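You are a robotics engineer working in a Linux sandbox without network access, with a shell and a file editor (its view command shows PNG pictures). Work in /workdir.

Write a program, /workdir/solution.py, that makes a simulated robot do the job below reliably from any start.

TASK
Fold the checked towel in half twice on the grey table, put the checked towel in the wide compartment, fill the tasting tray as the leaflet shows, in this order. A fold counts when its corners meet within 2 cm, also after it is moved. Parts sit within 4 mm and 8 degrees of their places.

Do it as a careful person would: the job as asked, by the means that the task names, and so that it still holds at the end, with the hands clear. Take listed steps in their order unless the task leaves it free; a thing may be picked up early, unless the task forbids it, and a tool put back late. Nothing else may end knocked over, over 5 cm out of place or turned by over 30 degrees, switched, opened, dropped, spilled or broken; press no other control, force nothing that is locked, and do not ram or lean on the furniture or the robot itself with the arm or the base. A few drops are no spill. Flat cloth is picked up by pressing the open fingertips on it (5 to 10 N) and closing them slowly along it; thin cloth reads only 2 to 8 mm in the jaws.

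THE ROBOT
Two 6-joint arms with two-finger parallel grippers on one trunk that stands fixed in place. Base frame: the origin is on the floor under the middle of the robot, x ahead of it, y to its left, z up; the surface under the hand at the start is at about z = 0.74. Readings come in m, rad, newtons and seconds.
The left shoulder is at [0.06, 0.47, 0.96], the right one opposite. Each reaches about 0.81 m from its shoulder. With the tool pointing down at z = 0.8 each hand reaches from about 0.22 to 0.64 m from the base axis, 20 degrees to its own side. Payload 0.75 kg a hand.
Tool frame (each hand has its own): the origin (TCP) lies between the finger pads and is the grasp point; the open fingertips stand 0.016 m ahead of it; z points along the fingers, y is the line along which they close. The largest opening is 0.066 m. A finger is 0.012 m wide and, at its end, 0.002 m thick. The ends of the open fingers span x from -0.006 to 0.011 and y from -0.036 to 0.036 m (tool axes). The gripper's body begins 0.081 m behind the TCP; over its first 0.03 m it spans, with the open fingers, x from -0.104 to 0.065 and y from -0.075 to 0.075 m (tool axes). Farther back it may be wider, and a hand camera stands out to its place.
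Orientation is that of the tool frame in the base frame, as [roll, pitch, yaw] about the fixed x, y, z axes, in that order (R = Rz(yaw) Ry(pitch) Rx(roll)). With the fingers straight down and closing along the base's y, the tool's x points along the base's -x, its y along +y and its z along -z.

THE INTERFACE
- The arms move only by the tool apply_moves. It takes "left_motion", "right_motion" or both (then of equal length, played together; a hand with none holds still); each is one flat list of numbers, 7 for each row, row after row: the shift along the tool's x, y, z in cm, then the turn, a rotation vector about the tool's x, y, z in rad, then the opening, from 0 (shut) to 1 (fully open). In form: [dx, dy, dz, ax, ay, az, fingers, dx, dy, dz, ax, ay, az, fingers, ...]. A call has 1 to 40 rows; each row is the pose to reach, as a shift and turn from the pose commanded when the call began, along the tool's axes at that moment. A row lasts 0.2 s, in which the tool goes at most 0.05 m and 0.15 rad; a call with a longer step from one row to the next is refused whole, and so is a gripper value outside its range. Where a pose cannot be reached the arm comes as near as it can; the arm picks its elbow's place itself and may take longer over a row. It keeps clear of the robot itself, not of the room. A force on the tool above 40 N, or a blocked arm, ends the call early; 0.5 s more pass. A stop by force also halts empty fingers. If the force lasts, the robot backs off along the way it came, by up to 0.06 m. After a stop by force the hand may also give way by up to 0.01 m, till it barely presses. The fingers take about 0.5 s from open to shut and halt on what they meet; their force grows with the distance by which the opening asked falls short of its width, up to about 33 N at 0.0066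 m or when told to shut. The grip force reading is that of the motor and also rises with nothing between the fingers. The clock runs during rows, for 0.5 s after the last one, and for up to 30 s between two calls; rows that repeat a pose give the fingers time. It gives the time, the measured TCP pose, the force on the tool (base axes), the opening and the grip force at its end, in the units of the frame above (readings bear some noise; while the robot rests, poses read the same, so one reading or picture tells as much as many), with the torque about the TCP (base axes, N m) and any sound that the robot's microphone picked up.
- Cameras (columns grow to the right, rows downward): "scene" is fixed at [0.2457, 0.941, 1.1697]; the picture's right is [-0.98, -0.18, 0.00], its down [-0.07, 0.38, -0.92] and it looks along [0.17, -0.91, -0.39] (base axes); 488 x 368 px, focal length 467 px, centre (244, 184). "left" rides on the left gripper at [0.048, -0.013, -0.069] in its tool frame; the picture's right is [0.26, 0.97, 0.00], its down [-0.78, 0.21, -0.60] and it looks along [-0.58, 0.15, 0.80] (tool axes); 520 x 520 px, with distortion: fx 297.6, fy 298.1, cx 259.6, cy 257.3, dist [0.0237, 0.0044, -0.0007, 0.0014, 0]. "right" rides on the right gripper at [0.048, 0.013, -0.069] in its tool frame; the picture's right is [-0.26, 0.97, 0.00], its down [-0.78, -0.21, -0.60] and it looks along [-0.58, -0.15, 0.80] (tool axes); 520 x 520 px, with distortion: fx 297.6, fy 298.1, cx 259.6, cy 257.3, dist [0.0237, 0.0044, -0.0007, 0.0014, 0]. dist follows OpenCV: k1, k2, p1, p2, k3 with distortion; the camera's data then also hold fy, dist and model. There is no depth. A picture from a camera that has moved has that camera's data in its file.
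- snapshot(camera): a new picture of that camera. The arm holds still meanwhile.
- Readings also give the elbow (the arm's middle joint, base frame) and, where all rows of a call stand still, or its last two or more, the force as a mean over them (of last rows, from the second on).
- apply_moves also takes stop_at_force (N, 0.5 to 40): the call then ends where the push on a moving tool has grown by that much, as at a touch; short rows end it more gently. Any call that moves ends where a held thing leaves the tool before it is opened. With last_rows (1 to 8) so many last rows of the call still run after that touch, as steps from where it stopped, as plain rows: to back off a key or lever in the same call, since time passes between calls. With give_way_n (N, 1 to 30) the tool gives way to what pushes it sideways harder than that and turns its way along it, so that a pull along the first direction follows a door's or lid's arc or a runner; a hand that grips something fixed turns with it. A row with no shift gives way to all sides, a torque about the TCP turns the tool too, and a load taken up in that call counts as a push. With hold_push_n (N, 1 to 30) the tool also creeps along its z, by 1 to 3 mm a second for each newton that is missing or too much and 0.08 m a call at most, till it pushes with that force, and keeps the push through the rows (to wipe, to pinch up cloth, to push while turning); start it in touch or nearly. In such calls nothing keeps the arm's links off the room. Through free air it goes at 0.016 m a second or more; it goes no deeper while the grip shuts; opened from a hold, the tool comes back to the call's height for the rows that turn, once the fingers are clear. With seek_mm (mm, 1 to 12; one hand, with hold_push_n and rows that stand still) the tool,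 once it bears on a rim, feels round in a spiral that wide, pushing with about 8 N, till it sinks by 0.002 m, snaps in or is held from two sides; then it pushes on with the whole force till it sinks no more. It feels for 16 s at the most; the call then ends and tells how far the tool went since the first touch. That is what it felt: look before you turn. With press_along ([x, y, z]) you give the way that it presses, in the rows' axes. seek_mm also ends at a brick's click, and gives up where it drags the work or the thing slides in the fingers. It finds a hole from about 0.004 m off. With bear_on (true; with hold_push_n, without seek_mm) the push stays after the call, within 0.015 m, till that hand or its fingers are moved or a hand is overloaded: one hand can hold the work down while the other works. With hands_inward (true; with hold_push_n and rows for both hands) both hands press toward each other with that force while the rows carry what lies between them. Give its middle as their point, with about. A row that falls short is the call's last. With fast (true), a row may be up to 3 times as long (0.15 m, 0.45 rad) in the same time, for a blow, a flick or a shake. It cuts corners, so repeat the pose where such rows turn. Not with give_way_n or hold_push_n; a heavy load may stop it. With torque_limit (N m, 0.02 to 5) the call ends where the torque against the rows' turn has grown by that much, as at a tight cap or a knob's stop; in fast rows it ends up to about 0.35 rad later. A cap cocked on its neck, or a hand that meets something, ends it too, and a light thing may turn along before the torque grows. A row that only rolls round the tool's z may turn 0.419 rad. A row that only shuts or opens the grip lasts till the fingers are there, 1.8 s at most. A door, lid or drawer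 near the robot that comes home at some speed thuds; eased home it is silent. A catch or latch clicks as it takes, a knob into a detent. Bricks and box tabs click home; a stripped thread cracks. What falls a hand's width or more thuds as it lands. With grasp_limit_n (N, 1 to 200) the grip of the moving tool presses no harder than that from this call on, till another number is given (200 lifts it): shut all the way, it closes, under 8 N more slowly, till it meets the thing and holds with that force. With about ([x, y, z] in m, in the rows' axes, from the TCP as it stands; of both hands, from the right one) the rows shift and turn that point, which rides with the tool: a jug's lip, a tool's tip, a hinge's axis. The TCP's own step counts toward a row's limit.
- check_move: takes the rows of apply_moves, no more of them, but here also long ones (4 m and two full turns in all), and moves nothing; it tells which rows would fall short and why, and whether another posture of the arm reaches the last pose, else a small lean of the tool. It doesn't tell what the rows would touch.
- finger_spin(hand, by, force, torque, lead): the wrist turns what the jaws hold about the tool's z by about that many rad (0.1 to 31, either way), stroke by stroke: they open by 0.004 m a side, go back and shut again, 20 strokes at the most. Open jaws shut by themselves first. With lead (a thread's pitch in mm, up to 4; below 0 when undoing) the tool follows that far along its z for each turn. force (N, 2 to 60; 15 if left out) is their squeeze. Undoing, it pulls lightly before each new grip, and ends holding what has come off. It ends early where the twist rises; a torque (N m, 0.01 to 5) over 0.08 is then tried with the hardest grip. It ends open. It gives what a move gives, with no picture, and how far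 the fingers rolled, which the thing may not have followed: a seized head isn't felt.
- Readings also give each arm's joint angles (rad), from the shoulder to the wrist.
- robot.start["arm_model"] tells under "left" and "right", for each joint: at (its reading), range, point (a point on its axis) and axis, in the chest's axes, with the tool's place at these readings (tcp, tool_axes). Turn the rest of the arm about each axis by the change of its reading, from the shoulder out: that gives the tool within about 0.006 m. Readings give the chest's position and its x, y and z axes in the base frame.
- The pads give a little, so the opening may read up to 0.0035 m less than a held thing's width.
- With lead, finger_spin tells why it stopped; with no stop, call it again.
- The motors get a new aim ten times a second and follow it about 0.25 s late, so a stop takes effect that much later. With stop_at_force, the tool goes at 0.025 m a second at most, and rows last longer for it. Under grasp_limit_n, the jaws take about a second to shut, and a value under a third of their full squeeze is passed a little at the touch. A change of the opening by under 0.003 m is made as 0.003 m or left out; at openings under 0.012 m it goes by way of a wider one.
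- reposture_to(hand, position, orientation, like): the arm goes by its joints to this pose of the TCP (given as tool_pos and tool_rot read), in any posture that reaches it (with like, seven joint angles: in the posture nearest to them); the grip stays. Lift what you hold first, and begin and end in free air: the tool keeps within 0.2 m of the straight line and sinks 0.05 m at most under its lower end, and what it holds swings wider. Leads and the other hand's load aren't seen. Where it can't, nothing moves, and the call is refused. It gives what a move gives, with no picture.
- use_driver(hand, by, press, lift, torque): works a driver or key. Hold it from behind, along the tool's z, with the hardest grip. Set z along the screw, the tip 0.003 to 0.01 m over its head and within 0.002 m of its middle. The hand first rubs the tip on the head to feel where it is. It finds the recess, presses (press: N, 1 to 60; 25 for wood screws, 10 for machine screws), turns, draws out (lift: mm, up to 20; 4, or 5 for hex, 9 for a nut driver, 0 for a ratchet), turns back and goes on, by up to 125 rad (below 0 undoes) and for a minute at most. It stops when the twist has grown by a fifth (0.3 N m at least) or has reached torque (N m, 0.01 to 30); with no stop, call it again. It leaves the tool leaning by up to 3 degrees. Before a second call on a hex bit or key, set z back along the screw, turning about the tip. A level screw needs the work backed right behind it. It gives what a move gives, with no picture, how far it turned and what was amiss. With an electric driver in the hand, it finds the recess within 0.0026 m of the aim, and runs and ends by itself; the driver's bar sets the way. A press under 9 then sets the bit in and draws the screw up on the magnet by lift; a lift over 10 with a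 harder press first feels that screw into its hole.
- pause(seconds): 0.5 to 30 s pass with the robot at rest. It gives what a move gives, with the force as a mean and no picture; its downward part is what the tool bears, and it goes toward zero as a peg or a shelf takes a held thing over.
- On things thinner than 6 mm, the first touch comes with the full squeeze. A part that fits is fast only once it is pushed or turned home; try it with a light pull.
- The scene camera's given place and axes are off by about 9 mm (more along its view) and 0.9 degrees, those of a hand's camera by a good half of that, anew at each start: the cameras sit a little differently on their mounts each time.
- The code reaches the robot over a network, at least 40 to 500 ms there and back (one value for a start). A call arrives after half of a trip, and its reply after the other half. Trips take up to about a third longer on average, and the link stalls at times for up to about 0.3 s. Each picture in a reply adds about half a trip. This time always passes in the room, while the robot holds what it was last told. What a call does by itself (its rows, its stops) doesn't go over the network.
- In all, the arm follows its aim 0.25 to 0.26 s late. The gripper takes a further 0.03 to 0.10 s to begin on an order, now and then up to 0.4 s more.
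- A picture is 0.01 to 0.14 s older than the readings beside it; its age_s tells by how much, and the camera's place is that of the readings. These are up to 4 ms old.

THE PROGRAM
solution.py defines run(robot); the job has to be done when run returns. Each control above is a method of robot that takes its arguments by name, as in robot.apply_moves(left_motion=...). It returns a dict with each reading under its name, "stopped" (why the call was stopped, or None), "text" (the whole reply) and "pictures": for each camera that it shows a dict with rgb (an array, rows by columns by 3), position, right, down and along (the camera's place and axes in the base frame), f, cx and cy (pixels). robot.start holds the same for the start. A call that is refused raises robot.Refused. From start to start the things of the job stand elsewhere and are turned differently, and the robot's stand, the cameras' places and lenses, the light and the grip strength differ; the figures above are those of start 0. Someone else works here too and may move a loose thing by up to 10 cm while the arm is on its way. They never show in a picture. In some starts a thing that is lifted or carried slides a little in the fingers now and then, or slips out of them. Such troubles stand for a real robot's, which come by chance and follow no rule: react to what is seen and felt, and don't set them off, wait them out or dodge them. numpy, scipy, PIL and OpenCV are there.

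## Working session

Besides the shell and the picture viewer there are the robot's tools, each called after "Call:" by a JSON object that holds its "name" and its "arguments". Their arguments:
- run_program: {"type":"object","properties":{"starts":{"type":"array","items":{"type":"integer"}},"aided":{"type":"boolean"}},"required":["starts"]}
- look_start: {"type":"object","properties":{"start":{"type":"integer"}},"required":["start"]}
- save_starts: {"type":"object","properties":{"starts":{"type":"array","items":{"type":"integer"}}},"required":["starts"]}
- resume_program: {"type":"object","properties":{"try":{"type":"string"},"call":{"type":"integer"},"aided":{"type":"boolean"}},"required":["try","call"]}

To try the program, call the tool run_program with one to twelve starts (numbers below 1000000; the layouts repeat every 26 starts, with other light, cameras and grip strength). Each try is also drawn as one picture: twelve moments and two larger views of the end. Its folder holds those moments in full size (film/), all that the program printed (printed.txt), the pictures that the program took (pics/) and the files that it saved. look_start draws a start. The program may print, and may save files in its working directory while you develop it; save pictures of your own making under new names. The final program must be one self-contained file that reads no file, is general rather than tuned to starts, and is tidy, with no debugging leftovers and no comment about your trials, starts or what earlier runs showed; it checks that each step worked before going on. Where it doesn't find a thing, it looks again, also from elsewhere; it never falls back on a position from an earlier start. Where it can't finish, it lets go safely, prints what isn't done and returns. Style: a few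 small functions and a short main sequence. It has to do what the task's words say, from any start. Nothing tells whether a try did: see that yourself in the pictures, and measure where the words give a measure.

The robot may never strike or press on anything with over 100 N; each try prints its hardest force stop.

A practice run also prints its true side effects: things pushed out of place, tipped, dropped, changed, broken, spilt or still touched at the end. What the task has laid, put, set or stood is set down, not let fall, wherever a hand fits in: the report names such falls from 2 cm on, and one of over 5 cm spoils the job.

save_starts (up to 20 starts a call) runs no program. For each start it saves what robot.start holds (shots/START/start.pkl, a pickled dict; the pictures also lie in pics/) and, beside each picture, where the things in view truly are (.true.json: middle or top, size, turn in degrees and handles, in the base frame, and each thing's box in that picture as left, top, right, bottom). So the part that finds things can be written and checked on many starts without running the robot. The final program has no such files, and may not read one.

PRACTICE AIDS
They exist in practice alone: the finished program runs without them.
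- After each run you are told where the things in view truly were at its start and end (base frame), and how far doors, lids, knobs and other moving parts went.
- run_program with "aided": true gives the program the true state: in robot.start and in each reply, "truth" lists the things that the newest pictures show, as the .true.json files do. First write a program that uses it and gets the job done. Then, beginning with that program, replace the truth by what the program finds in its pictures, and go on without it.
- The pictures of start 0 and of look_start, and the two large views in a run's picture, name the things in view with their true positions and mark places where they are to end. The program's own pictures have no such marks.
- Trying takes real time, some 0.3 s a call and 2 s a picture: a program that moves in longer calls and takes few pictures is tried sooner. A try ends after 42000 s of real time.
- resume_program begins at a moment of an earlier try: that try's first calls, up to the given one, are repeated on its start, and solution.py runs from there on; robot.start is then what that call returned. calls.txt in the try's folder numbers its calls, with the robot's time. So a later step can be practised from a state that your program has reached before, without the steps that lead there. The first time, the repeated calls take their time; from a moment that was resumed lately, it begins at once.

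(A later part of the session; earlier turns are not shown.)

View /workdir/dev/m.png

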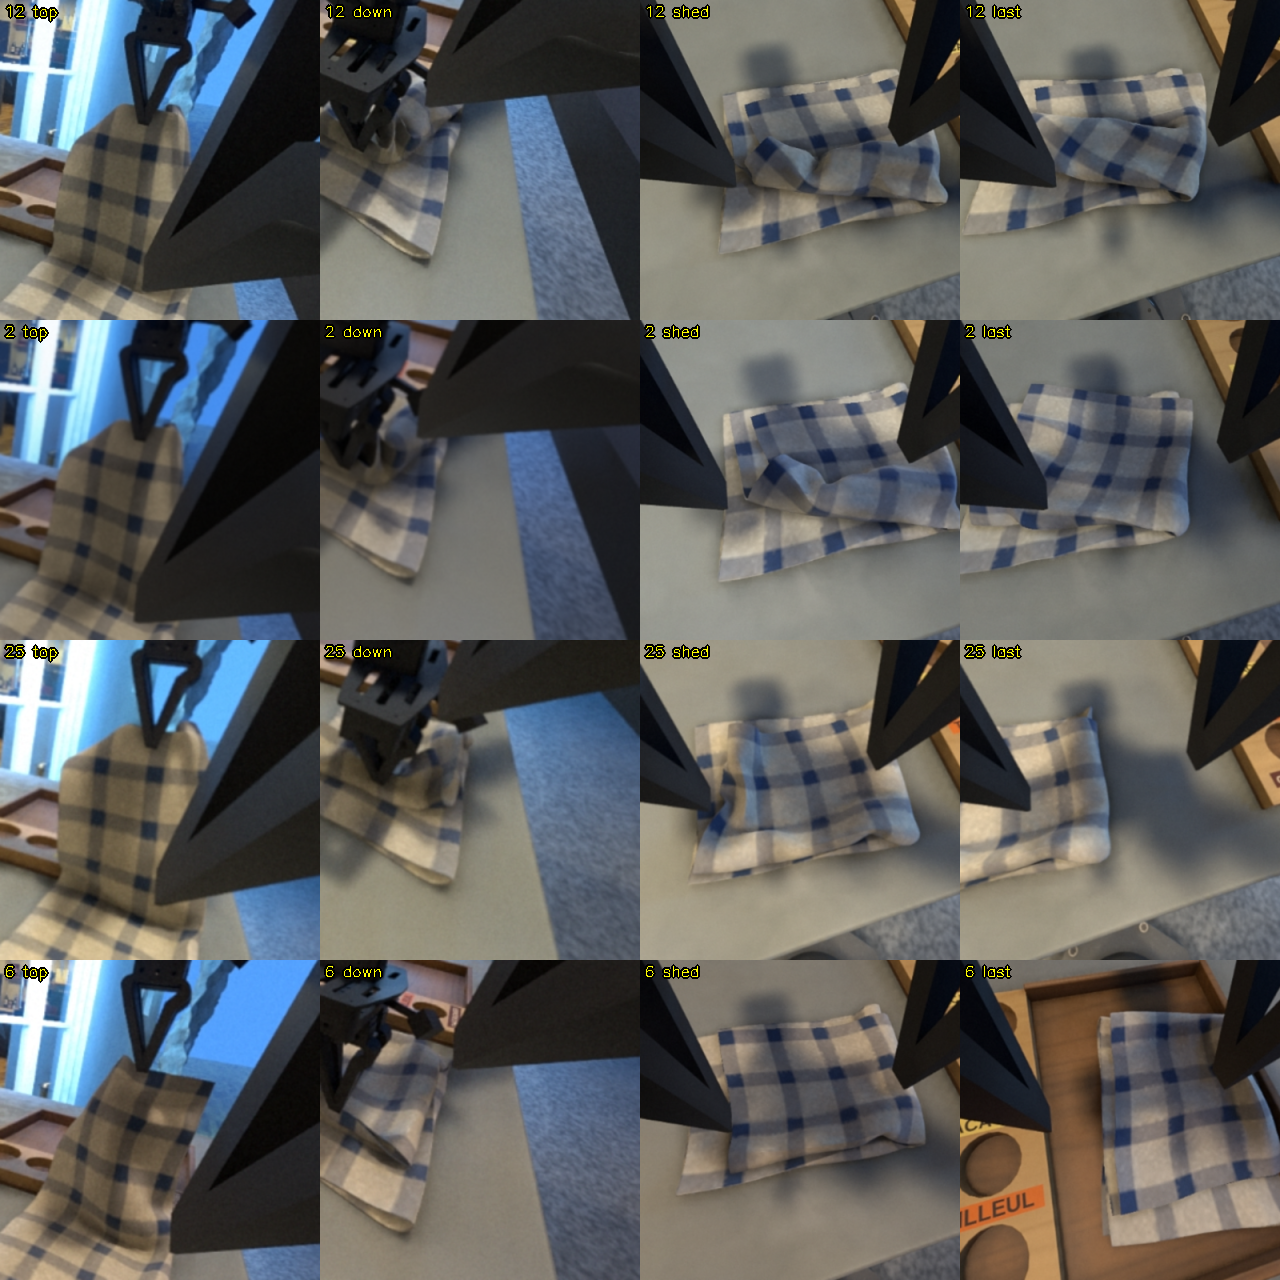

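```bash
cd /workdir/dev; ls; ls parts; wc -l parts/*
```

```text
ba_finger.pkl
ba_finger.py
ba_tray.pkl
ba_tray.py
bias23.py
build.sh
cal1.py
cal2.py
cal3.py
cal4.py
cal5.py
calall.py
chk21.py
col0.py
col1.py
col2.py
dbg20.py
dbg21.py
dry10.py
dry11.py
dry12.py
dry14.py
dry21.py
dry22.py
dry24.py
dry25.py
dry7.py
dry9.py
edge0.py
fake.py
fits.py
fr.py
fr2.py
fric.pkl
fric.py
fric2.py
fric3.py
fric4.py
fric5.py
g1.py
geo.py
handshape.py
kin0.py
lastpics.py
lat0.py
lat1.py
lat2.py
lat3.py
lib.py
lid23.py
loc0.py
m.png
meet0.py
meet1.py
mkid.py
mkstate.py
mkviews.py
mont.py
parts
pk0.py
pk1.py
prof0.py
reach7.py
rep.sh
rep2.py
replay.py
roll.py
show.py
sim
stale.py
stale2.py
tagpics.py
tb0.py
tb1.py
tray0.py
truth.py
views.pkl
vis0.py
vw.py
zoomparts.py
base0.py
cloth0.py
cloth1.py
cloth2.py
cloth3.py
cloth4.py
cloth5.py
cloth6.py
devcloth.py
devlog.py
exp1.py
exp10.py
exp11.py
exp12.py
exp13.py
exp14.py
exp15.py
exp16.py
exp2.py
exp21.py
exp22.py
exp23.py
exp24.py
exp25.py
exp26.py
exp27.py
exp3.py
exp4.py
exp5.py
exp6.py
exp7.py
exp8.py
exp9.py
ids.py
p1_arm.py
p1b_play.py
p2_view.py
p3_towel.py
p4_survey.py
p5_checks.py
p5b_cloth.py
p5c_fold.py
p6_parts.py
p7_tray.py
p8_hands.py
p9_fill.py
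state.py
    57 parts/base0.py
    38 parts/cloth0.py
    62 parts/cloth1.py
    84 parts/cloth2.py
    77 parts/cloth3.py
    79 parts/cloth4.py
    81 parts/cloth5.py
    95 parts/cloth6.py
    15 parts/devcloth.py
    41 parts/devlog.py
    23 parts/exp1.py
    74 parts/exp10.py
    58 parts/exp11.py
    97 parts/exp12.py
    68 parts/exp13.py
    87 parts/exp14.py
    85 parts/exp15.py
    83 parts/exp16.py
    37 parts/exp2.py
    34 parts/exp21.py
    12 parts/exp22.py
    21 parts/exp23.py
    84 parts/exp24.py
    12 parts/exp25.py
    11 parts/exp26.py
    12 parts/exp27.py
    25 parts/exp3.py
    40 parts/exp4.py
    77 parts/exp5.py
    34 parts/exp6.py
    48 parts/exp7.py
    27 parts/exp8.py
    46 parts/exp9.py
     4 parts/ids.py
   242 parts/p1_arm.py
    87 parts/p1b_play.py
   290 parts/p2_view.py
    50 parts/p3_towel.py
    27 parts/p4_survey.py
    53 parts/p5_checks.py
   127 parts/p5b_cloth.py
   180 parts/p5c_fold.py
   133 parts/p6_parts.py
    60 parts/p7_tray.py
   209 parts/p8_hands.py
   223 parts/p9_fill.py
    10 parts/state.py
  3419 total
```

```bash
cd /workdir/dev; cat parts/p5c_fold.py
```

```text
# ---------------------------------------------------------------- folding the towel

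HALF = 0.147              # width of the towel when it is folded once
PACK = -0.072 - 0.097j    # middle of the twice folded towel, from its corners
INSET = 0.084             # how far from the hems the strip's end is taken
HANGING = np.array([[1, 0, 0], [0, 0, -1], [0, 1, 0.0]])      # the plane in which the lifted strip hangs
P = dict(overlap=.049, high=.0036, aim=.010, off=.020, stroke=9, lift=.085, again=0, line=-.06, push=3, spine=None)


def retried(step, arms, *arguments):
    """Do a step that finds and takes the towel; let go and start it afresh if it fails."""
    for spare in (2, 1, 0):
        try:
            return step(arms, *arguments, spare)
        except Failed as trouble:
            trace("AGAIN", str(trouble))
            if not spare:
                raise
            hands_off(arms)


def take_middle_line(arms, spare):
    """Find the towel and the tray, and lift the towel a little by both ends of its middle line."""
    sheet, views = survey_towel(arms)
    tray = find_tray([view for view in views if view.arm.side < 0])
    trace("calib", arms, sheet)
    spots = sheet(TOWEL / 2 - 0.002 + np.array([0.175j, -0.177j]))
    yaw = degrees((spots[0] - spots[1]) / 1j)
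    plans = {arm: top_pinch(spot, yaw - 90 * arm.side, 0.72) for arm, spot in zip(arms, spots)}
    move({arm: arm.nearest(shifted(path[0], 0.07 * UP)) for arm, (path, _) in plans.items()}, dict.fromkeys(arms, 0.72))
    grips = pinch(plans, 7)
    carry(grips, [(middle_of(grips), 0.05, 0, 0)])
    return grips, yaw, tray


def fold_once(grips, yaw, tray):
    """Lay the hanging towel down with the fold towards the robot. Gives the middle of the fold."""
    fold = tray.real - 0.135 + 1j * max(0, tray.imag + 0.391)
    carry(grips, [(fold + ahead, height, -yaw, 0) for ahead, height in ((0.225, 0.165), (0.195, 0.12), (0.11, 0.05), (0.012, 0.01))])
    release(grips, 0.35)
    trace("fold1")
    return fold


def take_end(arms, fold, meeting, spare):
    """Pinch both layers of the once folded towel at its right end, while the left hand watches the `meeting` place."""
    left, right = arms
    move({arm: arm.nearest(pose(aim(-10, -30 * arm.side), over(fold + 0.05 + 0.15j * arm.side, 0.16 + 0.02 * (2 - spare))))
          for arm in arms}, dict.fromkeys(arms, 1))
    corner, way, share = find_checks([arm.look() for arm in arms], fold + HALF - 0.2j, 1, (0, -0.145 + 0.15j), -0.043 + 0.007j, 0.746)
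    trace("see", 1, corner, way, share)
    if share < 0.6:
        raise Failed("the towel does not lie flat after the first fold")
    end = corner - INSET * way
    plan = edge_pinch(end, -1j * way, P['overlap'], P['high'], 1.0, 15)
    move({right: shifted(plan[0][0], 0.04 * UP), left: gaze(left, over(end.real + 0.015 + meeting - 0.07j, 0.035), 0.28, 35, -80)})
    grips = as_held(pinch({right: plan}, 5))
    if right.width < (0.003 if spare else 0.001) or P['again'] and spare == 2:
        raise Failed("the fingers missed a layer of the towel")
    return grips, -degrees(way)


def fold_again(arms, grips, yaw, meeting):
    """Take the strip's right end over to its left end. Gives the place of the corners, and the way from fold to hems."""
    (left, right), start = arms, middle_of(grips)
    line = start.real + meeting
    carry(grips, [(start + 0.01j, 0.06, yaw, 0), (start - 0.02j, 0.19, yaw, 0), (line - 0.26j, 0.19, yaw, 0),
                  (line - 0.2j, 0.17, yaw, 15j)], 0.02)
    view = left.look()
    trace("top")
    corner, way, share = find_checks([view], line + INSET, 1, (0, -0.145 - 0.13j), -0.043 - 0.043j, 0.746, 0.04)
    trace("see", 2, corner, way, share)
    held, slant, share = find_checks([view], INSET + 0.04j, 1, (0.04 - INSET - 0.045j, -0.04 - INSET - 0.1j), -0.043 - 0.007j,
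                                     0, 0.024, 6, pose(HANGING, right.tip))
    trace("hang", np.array([held.real, held.imag]), degrees(slant), float(share))
    held = held - INSET * (slant - 1) if share > 0.6 else INSET + 0.036j
    held -= 0.05j * (held.imag > 0.054)
    move({left: shifted(left.goal, np.array([0, 0.07, 0.02]))})
    goal, yaw = corner + (P['aim'] - P['off'] * 1j - held) * way, yaw + degrees(way)
    carry(grips, [(goal - 0.085j * way, 0.095, yaw, 20j), (goal - 0.026j * way, 0.04, yaw, 20j)], give=-1j)
    carry(grips, [(goal, 0.014, yaw, 20j)], give=-1j)
    left.look()
    trace("down", right.tip - over(goal, .014))
    shed(right, 1j * way)
    return corner, way


def find_pack(arm, corner, way, z=0.751):
    """The top corner of the twice folded towel and the way from its first fold to its hems, near these; and how flat it is."""
    views = []
    for aside in (-0.01 - 0.015j, -0.035 + 0.035j):
        move({arm: arm.nearest(pose(aim(-12, 0), over(corner + way * PACK + aside, 0.16)))}, {arm: 1})
        views.append(arm.look())
    corner, way, share = find_checks(views, corner, way, (0, -0.145 - 0.18j), -0.007 - 0.007j, z, 0.07, 18)
    trace("see", 0, corner, way, share)
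    if share < 0.2:
        raise Failed("the folded towel is not where it was laid")
    return corner, way, share


def smooth(arms, corner, way):
    """Hold the folded towel down near its second fold, and stroke its upper half taut towards the corners."""
    left, right = arms
    on = lambda slope, along, height: pose(aim(slope[0], degrees(way) + slope[1]),
                                           over(corner + way * (P['line'] + along * 1j), height), TOES[1])
    pin, brush = (35, 90), next(((40, heading) for heading in range(-90, -50, 10)
                                 if all(left.reaches(on((40, heading), -0.085, height)) for height in (0, 0.04))), (40, -50))
    move({right: on(pin, -0.16, 0.04), left: left.nearest(on(brush, 0, 0.1))}, dict.fromkeys(arms, 1))
    move({right: on(pin, -0.16, 0.005), left: on(brush, -0.08, 0.04)}, step=0.02, free=False)
    press([right], 5, 10, bear_on=True)
    move({left: on(brush, -0.08, 0.005)}, step=0.008, free=False)
    press([left], 3, P['push'])
    trace("brush", left.tip - over(corner, 0), left.force)
    press([left], 12, P['push'], {left: [on(brush, along, 0.005) for along in np.linspace(-0.07, 0.02, 12)]})
    trace("brush", left.tip - over(corner, 0), left.force)
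    move({arm: shifted(arm.tool, 0.04 * UP) for arm in arms}, step=0.015)
    move({left: shifted(left.goal, np.array([0, 0.1, 0.12]))})


def turn_pack(arm, corner, way, goal):
    """Press on the folded towel and slide it round, until its first fold faces the tray."""
    start, by = corner + way * PACK, 90 - degrees(way)
    on = lambda tilt, t: pose(aim(tilt, by * t), over(start + (goal - start) * t + 0.02j * np.sin(np.pi * t), 0.007), TIP)
    tilt = next((tilt for tilt in range(0, 39, 3)
                 if all(arm.reaches(shifted(on(tilt, t), np.array([0, 0.01, 0.033]))) for t in (0, 0.5, 1))), 39)
    move({arm: shifted(on(tilt, 0), 0.04 * UP)}, {arm: 1})
    move({arm: on(tilt, 0)}, step=0.006, free=False)
    press([arm], 4, 5)
    press([arm], 16, 5, {arm: [on(tilt, t) for t in np.linspace(0, 1, 17)[1:]]})
    move({arm: shifted(arm.tool, 0.04 * UP)}, step=0.015)


def take_pack(arms, middle, spare):
    """Take all four layers of the folded towel in the middle of its first fold, and lift that a little."""
    arm = arms[1]
    corner, way, _ = find_pack(arm, middle - 1j * PACK, 1j)
    trace("twisted")
    plan = edge_pinch(corner + way * (-HALF + 1j * PACK.imag), -way, *P['spine'])
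    move({arm: arm.nearest(shifted(plan[0][0], 0.05 * UP))}, {arm: plan[1][0]})
    grips = as_held(pinch({arm: plan}, 4))
    carry(grips, [(middle_of(grips) + 0.012 * way, 0.035, 0, 0)], 0.015)
    arm.look()
    trace("lift", [arm.width])
    if spare and arm.width < 0.0025:
        carry(grips, [(middle_of(grips) - 0.01 * way, height, 0, 0) for height in (0.02, 0.01)], 0.015)
        raise Failed("the fingers missed a layer of the towel")
    return grips, 90 - degrees(way)


def stow(arm, grips, yaw, middle):
    """Draw the folded towel by its first fold into the wide compartment, whose middle is given."""
    carry(grips, [(middle_of(grips) - 0.02j, P['lift'], 0, 0), (middle + 0.02j, P['lift'], yaw, 0)], 0.015)
    trace("over")
    carry(grips, [(middle - 0.03j, 0.06, yaw, 0), (middle - 0.07j, 0.03, yaw, 0), (middle - 0.07j, 0.022, yaw, 0)], 0.015)
    trace("in")
    release([arm], 0.45)
    corner, way, _ = find_pack(arm, middle - 1j * PACK, 1j, 0.759)
    trace("end")
    if abs(corner + way * PACK - middle) > 0.04:
        raise Failed("the towel does not lie within the wide compartment")


def put_away_towel(arms):
    """Fold the towel twice and put it in the tray. Gives the tray's pose."""
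    left, right = arms
    grips, yaw, tray = retried(take_middle_line, arms)
    middle = flat(tray[:3, 3])
    fold, meeting = fold_once(grips, yaw, middle), 1j * max(middle.imag + 0.37, 0)
    corner, way, flatness = find_pack(right, *fold_again(arms, *retried(take_end, arms, fold, meeting), meeting))
    if flatness < P['stroke']:
        trace("shed")
        smooth(arms, corner, way)
        corner, way, _ = find_pack(right, corner, way)
    trace("fold2")
    move({left: gaze(left, over(middle + 0.25j, 0.02), 0.36, 45, -80)})
    turn_pack(right, corner, way, middle + 0.288j)
    stow(right, *retried(take_pack, arms, middle + 0.288j), middle - 0.041j)
    return tray
```

```bash
cd /workdir/dev; cat parts/p1_arm.py parts/p1b_play.py
```

```text
import cv2
import numpy as np
from scipy import ndimage
from scipy.spatial.transform import Rotation

TABLE = 0.740
JAWS = 0.066                              # largest opening
TIP = np.array([0.0036, 0.0, 0.0159])     # middle of the fingertips, in the tool frame
UP = np.array([0.0, 0.0, 1.0])
JOINTS = [0, 1, 3, 4, 5, 6]               # the readings that belong to real joints
SLACK = np.array([0.04, 0.37, 0.36, 0.15, 0.15, 0.12])     # degrees by which friction holds a joint behind its command
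SAG = np.array([0, 0.33, 0.39, 0, 0.05, 0])                # and by which its weight takes it off besides


class Failed(Exception):
    """A step did not work out."""


# ---------------------------------------------------------------- geometry

def norm(v):
    return np.linalg.norm(v, axis=-1)


def unit(v):
    return v / np.maximum(norm(v), 1e-12)[..., None]


def turn(vector):
    return cv2.Rodrigues(np.asarray(vector, float))[0]


def angle_of(rot):
    return Rotation.from_matrix(rot).as_rotvec()


def at(xy, z):
    return np.array([xy[0], xy[1], z])


def pose(rot, origin, point=(0, 0, 0)):
    """The 4x4 pose with this orientation whose own `point` lies at `origin`."""
    matrix = np.eye(4)
    matrix[:3, :3] = rot
    matrix[:3, 3] = origin - rot @ np.asarray(point, float)
    return matrix


def place(frame, points):
    return np.asarray(points, float) @ frame[:3, :3].T + frame[:3, 3]


def shifted(frame, by):
    return pose(frame[:3, :3], frame[:3, 3] + by)


def upright(foot, heading=0.0):
    return pose(turn(np.radians(heading) * UP), foot)


def nudge(six):
    return pose(turn(six[:3]), six[3:])


def aim(tilt=0.0, heading=0.0, spin=0.0):
    """Fingers down, leaning `tilt` degrees towards `heading`, then spun about their own axis."""
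    lean = Rotation.from_euler("ZY", [heading, -tilt], degrees=True).as_matrix()
    return lean @ np.diag([-1.0, 1.0, -1.0]) @ turn(np.radians(spin) * UP)


def between(start, end, count):
    spin = angle_of(start[:3, :3].T @ end[:3, :3])
    return [pose(start[:3, :3] @ turn(spin * t), start[:3, 3] * (1 - t) + end[:3, 3] * t)
            for t in np.arange(1, count + 1) / count]


def distance(one, other):
    """How far two poses are apart, with a turn counted at the end of a 10 cm lever."""
    return max(norm(one[:3, 3] - other[:3, 3]), 0.1 * norm(angle_of(one[:3, :3].T @ other[:3, :3])))


def flat(points):
    """x and y as complex numbers."""
    return points[..., 0] + 1j * points[..., 1]


def at_height(places, z):
    return np.stack([np.real(places), np.imag(places), np.full(np.shape(places), z)], -1)


def best_fit(residuals, count, rounds):
    """Robust least squares, with residuals in units of their noise and the numbers in units of their spread."""
    numbers = np.zeros(count)
    for k in range(rounds):
        now = residuals(numbers)
        slopes = np.array([residuals(numbers + step) - now for step in 1e-4 * np.eye(count)]).T * 1e4
        weights = 1 / (1 + (now / max(2.0, 30 * 0.4 ** k)) ** 2)
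        numbers -= np.linalg.solve(slopes.T @ (slopes * weights[:, None]) + np.eye(count),
                                   slopes.T @ (now * weights) + numbers)
    return numbers, residuals(numbers)


def rows_needed(start, end, step, swing=0.12):
    spin = norm(angle_of(start[:3, :3].T @ end[:3, :3]))
    return int(max(norm(end[:3, 3] - start[:3, 3]) / step, spin / min(swing, 6 * step))) + 1


# ---------------------------------------------------------------- arms

class Arm:
    """One arm. Poses given to it and taken from it are true ones, corrected by its calibration."""

    def __init__(self, robot, name, both):
        self.robot, self.name, self.both = robot, name, both
        self.side = 1 if name == "left" else -1
        model, chest = robot.start["arm_model"][name], np.array(robot.start["chest position"])
        self.zero, self.limits = np.array(model["at"])[JOINTS], np.array(model["range"])[JOINTS]
        self.points = np.array(model["point"])[JOINTS] + chest
        self.axes = unit(np.array(model["axis"])[JOINTS])
        self.home = pose(turn(angle_of(np.array(model["tool_axes"]).T)), model["tcp"] + chest)
        self.offsets = np.zeros(6)        # true minus read joint angles
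        self.read(robot.start)
        self.mount = np.linalg.inv(self.reading) @ camera_pose(robot.start["pictures"][name])
        self.remount = np.eye(4)          # true camera in the frame of the stated one
        self.grey = 0j                    # the tint that grey has in its camera
        self.opening = 1.0
        self.load = self.grip = None      # the part that it holds, and that part's pose in the tool frame
        self.heading = np.zeros(6)        # the way each joint last went
        self.command, self.goal = self.joints + self.lead(self.joints), self.tool

    def read(self, reply):
        get = lambda what: reply[f"{self.name}_{what}"]
        self.reading = pose(Rotation.from_euler("xyz", get("tool_rot")).as_matrix(), np.array(get("tool_pos")))
        self.joints = self.solve(self.reading, np.array(get("joint angles"))[JOINTS])
        self.width, self.squeeze = get("grip_width"), get("gripper_force")
        self.force = np.array(get("contact_force"))

    def sync(self):
        """Take the place where the arm stands as the one that is commanded."""
        self.command, self.goal = self.joints.copy(), self.tool

    def forward(self, joints):
        """Tool pose and Jacobian at these joint angles."""
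        frame, axes, points = np.eye(4), [], []
        for axis, point, change in zip(self.axes, self.points, joints - self.zero):
            axes.append(frame[:3, :3] @ axis)
            points.append(place(frame, point))
            frame = frame @ pose(turn(axis * change), point, point)
        frame = frame @ self.home
        return frame, np.vstack([np.cross(axes, frame[:3, 3] - points).T, np.transpose(axes)])

    def solve(self, goal, joints):
        """Joint angles nearest to `joints` that give the pose, or come closest to it."""
        for _ in range(25):
            frame, jacobian = self.forward(joints)
            error = np.r_[goal[:3, 3] - frame[:3, 3], angle_of(goal[:3, :3] @ frame[:3, :3].T)]
            if norm(error) < 2e-5:
                break
            step = np.linalg.solve(jacobian.T @ jacobian + 1e-5 * np.eye(6), jacobian.T @ error)
            joints = joints + step * min(1.0, 0.4 / max(abs(step).max(), 1e-9))
        return joints

    def posture(self, goal, near=np.zeros(6)):
        """True joint angles for the pose, with the wrist little twisted and like `near`; None if out of reach."""
        wrist = place(goal, [0, 0, -0.2]) - self.points[1]
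        if norm(wrist) > 0.601:
            return None
        joints = self.solve(goal, np.array([np.arctan2(wrist[1], wrist[0]) * self.axes[0, 2], 0.5, 1.2, 0, 1.2, 0]))
        if distance(self.forward(joints)[0], goal) > 1e-3:
            return None
        both = (np.array([joints, joints * [1, 1, 1, 1, -1, 1] + [0, 0, 0, np.pi, 0, np.pi]]) + np.pi) % (2 * np.pi) - np.pi
        within = [j for j in both if np.all(abs(j - self.offsets - self.limits.mean(1)) < np.ptp(self.limits, axis=1) / 2 - 0.012)]
        return min(within, key=lambda j: abs(j - near)[3:5].sum() + abs(j[3]) / 2, default=None)

    def reaches(self, goal, bend=0.0):
        """Whether the pose lies within reach, with the wrist bent by so many degrees at least."""
        joints = self.posture(goal)
        return joints is not None and abs(joints[3]) < 2.3 and abs(np.degrees(joints[4])) >= bend

    def nearest(self, goal):
        """The pose, drawn in towards the shoulder as far as it takes to reach it."""
        inward = unit(at(self.points[1] - goal[:3, 3], 0))
        for by in np.arange(0, 0.3, 0.01):
            if self.reaches(shifted(goal, by * inward)):
                return shifted(goal, by * inward)
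        raise Failed(f"the {self.name} arm cannot reach a pose")

    def correction(self, joints, offsets):
        """What turns a pose read at these joint angles into the true one."""
        return self.forward(joints + offsets)[0] @ np.linalg.inv(self.forward(joints)[0])

    @property
    def tool(self):
        return self.forward(self.joints + self.offsets)[0]

    @property
    def tip(self):
        return place(self.tool, TIP)

    def line(self, *goals, step=0.04):
        """Poses from the last goal along straight lines through these."""
        path = [self.goal]
        for goal in goals:
            path += between(path[-1], goal, rows_needed(path[-1], goal, step))
        return path[1:]

    def swing(self, *goals, step=0.035):
        """Joint angles from the present ones evenly through those of these poses, which spares the wrist a flip."""
        path = [self.solve(self.goal, self.joints + self.offsets)]
        for goal in goals:
            end = self.posture(goal, path[-1])
            if end is None:
                raise Failed(f"the {self.name} arm cannot reach a pose")
            count = max(rows_needed(self.forward(path[-1])[0], goal, step), int(abs(end - path[-1]).max() / 0.2))
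            path += list(np.linspace(path[-1], end, count + 1)[1:])
        return path[1:]

    def lead(self, joints):
        """How far the command has to lie from these joint angles; the shoulder lags more the farther it reaches."""
        shoulder, elbow = abs(self.forward(joints)[1][2, 1:3])
        burden = (5 * shoulder - 4 * elbow) * np.eye(6)[1]
        return np.radians((SLACK + 0.33 * burden) * self.heading - SAG - 0.66 * burden)

    def commands(self, path):
        """Joint commands for a path of poses or joint angles."""
        joints, out = self.joints + self.offsets, []
        for goal in path:
            wanted = goal if goal.ndim == 1 else self.solve(goal, joints)
            if goal.ndim == 2 and distance(self.forward(wanted)[0], goal) > 0.002:
                raise Failed(f"the {self.name} arm cannot reach a pose")
            moving = abs(wanted - joints) > 0.0012
            self.heading = np.where(moving, np.sign(wanted - joints), self.heading)
            out.append(wanted - self.offsets + self.lead(wanted))
            joints = wanted
        return np.clip(out, self.limits[:, 0] + 0.002, self.limits[:, 1] - 0.002)

    def rows(self, commands, openings):
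        back = np.linalg.inv(self.forward(self.command)[0])
        return as_rows([back @ self.forward(joints)[0] for joints in commands], openings)

    def look(self):
        return View(self.robot.snapshot(camera=self.name)["pictures"][self.name], self)


def both_arms(robot):
    arms = []
    arms += [Arm(robot, name, arms) for name in ("left", "right")]
    return arms


def as_rows(frames, openings):
    return [round(float(v), 5) for frame, opening in zip(frames, np.clip(openings, 0, 1))
            for v in (*100 * frame[:3, 3], *angle_of(frame[:3, :3]), opening)]


def evened(tables):
    """The arms' tables of joint commands and openings, with rows put in wherever a step is too long."""
    frames = [[arm.forward(row[:6])[0] for row in table] for arm, table in tables.items()]
    parts = np.max([[rows_needed(one, other, 0.043, 0.13) for one, other in zip(f, f[1:])] for f in frames], 0)
    if parts.max() == 1:
        return {arm: table[1:] for arm, table in tables.items()}
    times = np.concatenate([[0]] + [k + np.arange(1, count + 1) / count for k, count in enumerate(parts)])
    return evened({arm: np.transpose([np.interp(times, range(len(table)), column) for column in table.T])
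                   for arm, table in tables.items()})


def send(rows, **options):
    """Play each arm's rows, and take up the readings."""
    arms = next(iter(rows)).both
    try:
        reply = arms[0].robot.apply_moves(**{f"{arm.name}_motion": numbers for arm, numbers in rows.items()}, **options)
    except arms[0].robot.Refused as refusal:
        raise Failed(str(refusal))
    for arm in arms:
        arm.read(reply)
    return {"stopped": reply["stopped"] or ("the robot is in its own way" if "robot's body" in reply["text"] else None)}


def play(paths, openings=None, free=True, **options):
    """Move one or both arms along their paths; `openings` gives an arm's opening at the end, or for each row.

    `free` tells that the arms end in free air, where what they lag can be put down to friction alone.
    """
    count, tables = max(len(path) for path in paths.values()), {}
    for arm, path in paths.items():
        wanted = (openings or {}).get(arm, arm.opening)
        grips = np.linspace(arm.opening, wanted, count + 1)[1:] if np.isscalar(wanted) else np.array(wanted)
        commands = arm.commands(path + path[-1:] * (count - len(path)))
        tables[arm] = np.vstack([np.r_[arm.command, arm.opening], np.c_[commands, np.clip(grips, 0, 1)]])
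    tables = evened(tables)
    for first in range(0, len(tables[arm]), 40):
        parts = {arm: table[first:first + 40] for arm, table in tables.items()}
        reply = send({arm: arm.rows(part[:, :6], part[:, 6]) for arm, part in parts.items()}, **options)
        for arm, part in parts.items():
            arm.goal, arm.command, arm.opening = paths[arm][-1], part[-1, :6], float(part[-1, 6])
        if reply["stopped"]:
            for arm in paths:
                arm.sync()
            return reply
    for arm in paths if free else ():
        arm.command = arm.joints + arm.lead(arm.joints)
    return reply


def move(goals, openings=None, step=0.04, within=None, **options):
    """Take the arms to their poses together along straight lines, and correct until they are `within` so much."""
    count = max(rows_needed(arm.goal, goal, step) for arm, goal in goals.items())
    reply = play({arm: between(arm.goal, goal, count) + [goal] for arm, goal in goals.items()}, openings, **options)
    for _ in range(4 if within else 0):
        astray = {arm: [goal] * 2 for arm, goal in goals.items() if distance(arm.tool, goal) > within}
        if reply["stopped"] or not astray:
            break
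        reply = play(astray)
    return reply


def rub(openings, paths=None, **options):
    """Rows for arms that bear on something: an opening for each row, and poses that keep the present push."""
    rows = {}
    for arm, grips in openings.items():
        path = (paths or {}).get(arm, [arm.goal])
        frames = [np.linalg.inv(arm.goal) @ path[min(k, len(path) - 1)] for k in range(len(grips))]
        rows[arm] = as_rows(frames, grips)
        arm.command = arm.solve(arm.forward(arm.command)[0] @ frames[-1], arm.command)
        arm.goal, arm.opening = arm.goal @ frames[-1], float(np.clip(grips[-1], 0, 1))
    reply = send(rows, **options)
    for arm in openings if reply["stopped"] else ():
        arm.sync()
    return reply
```

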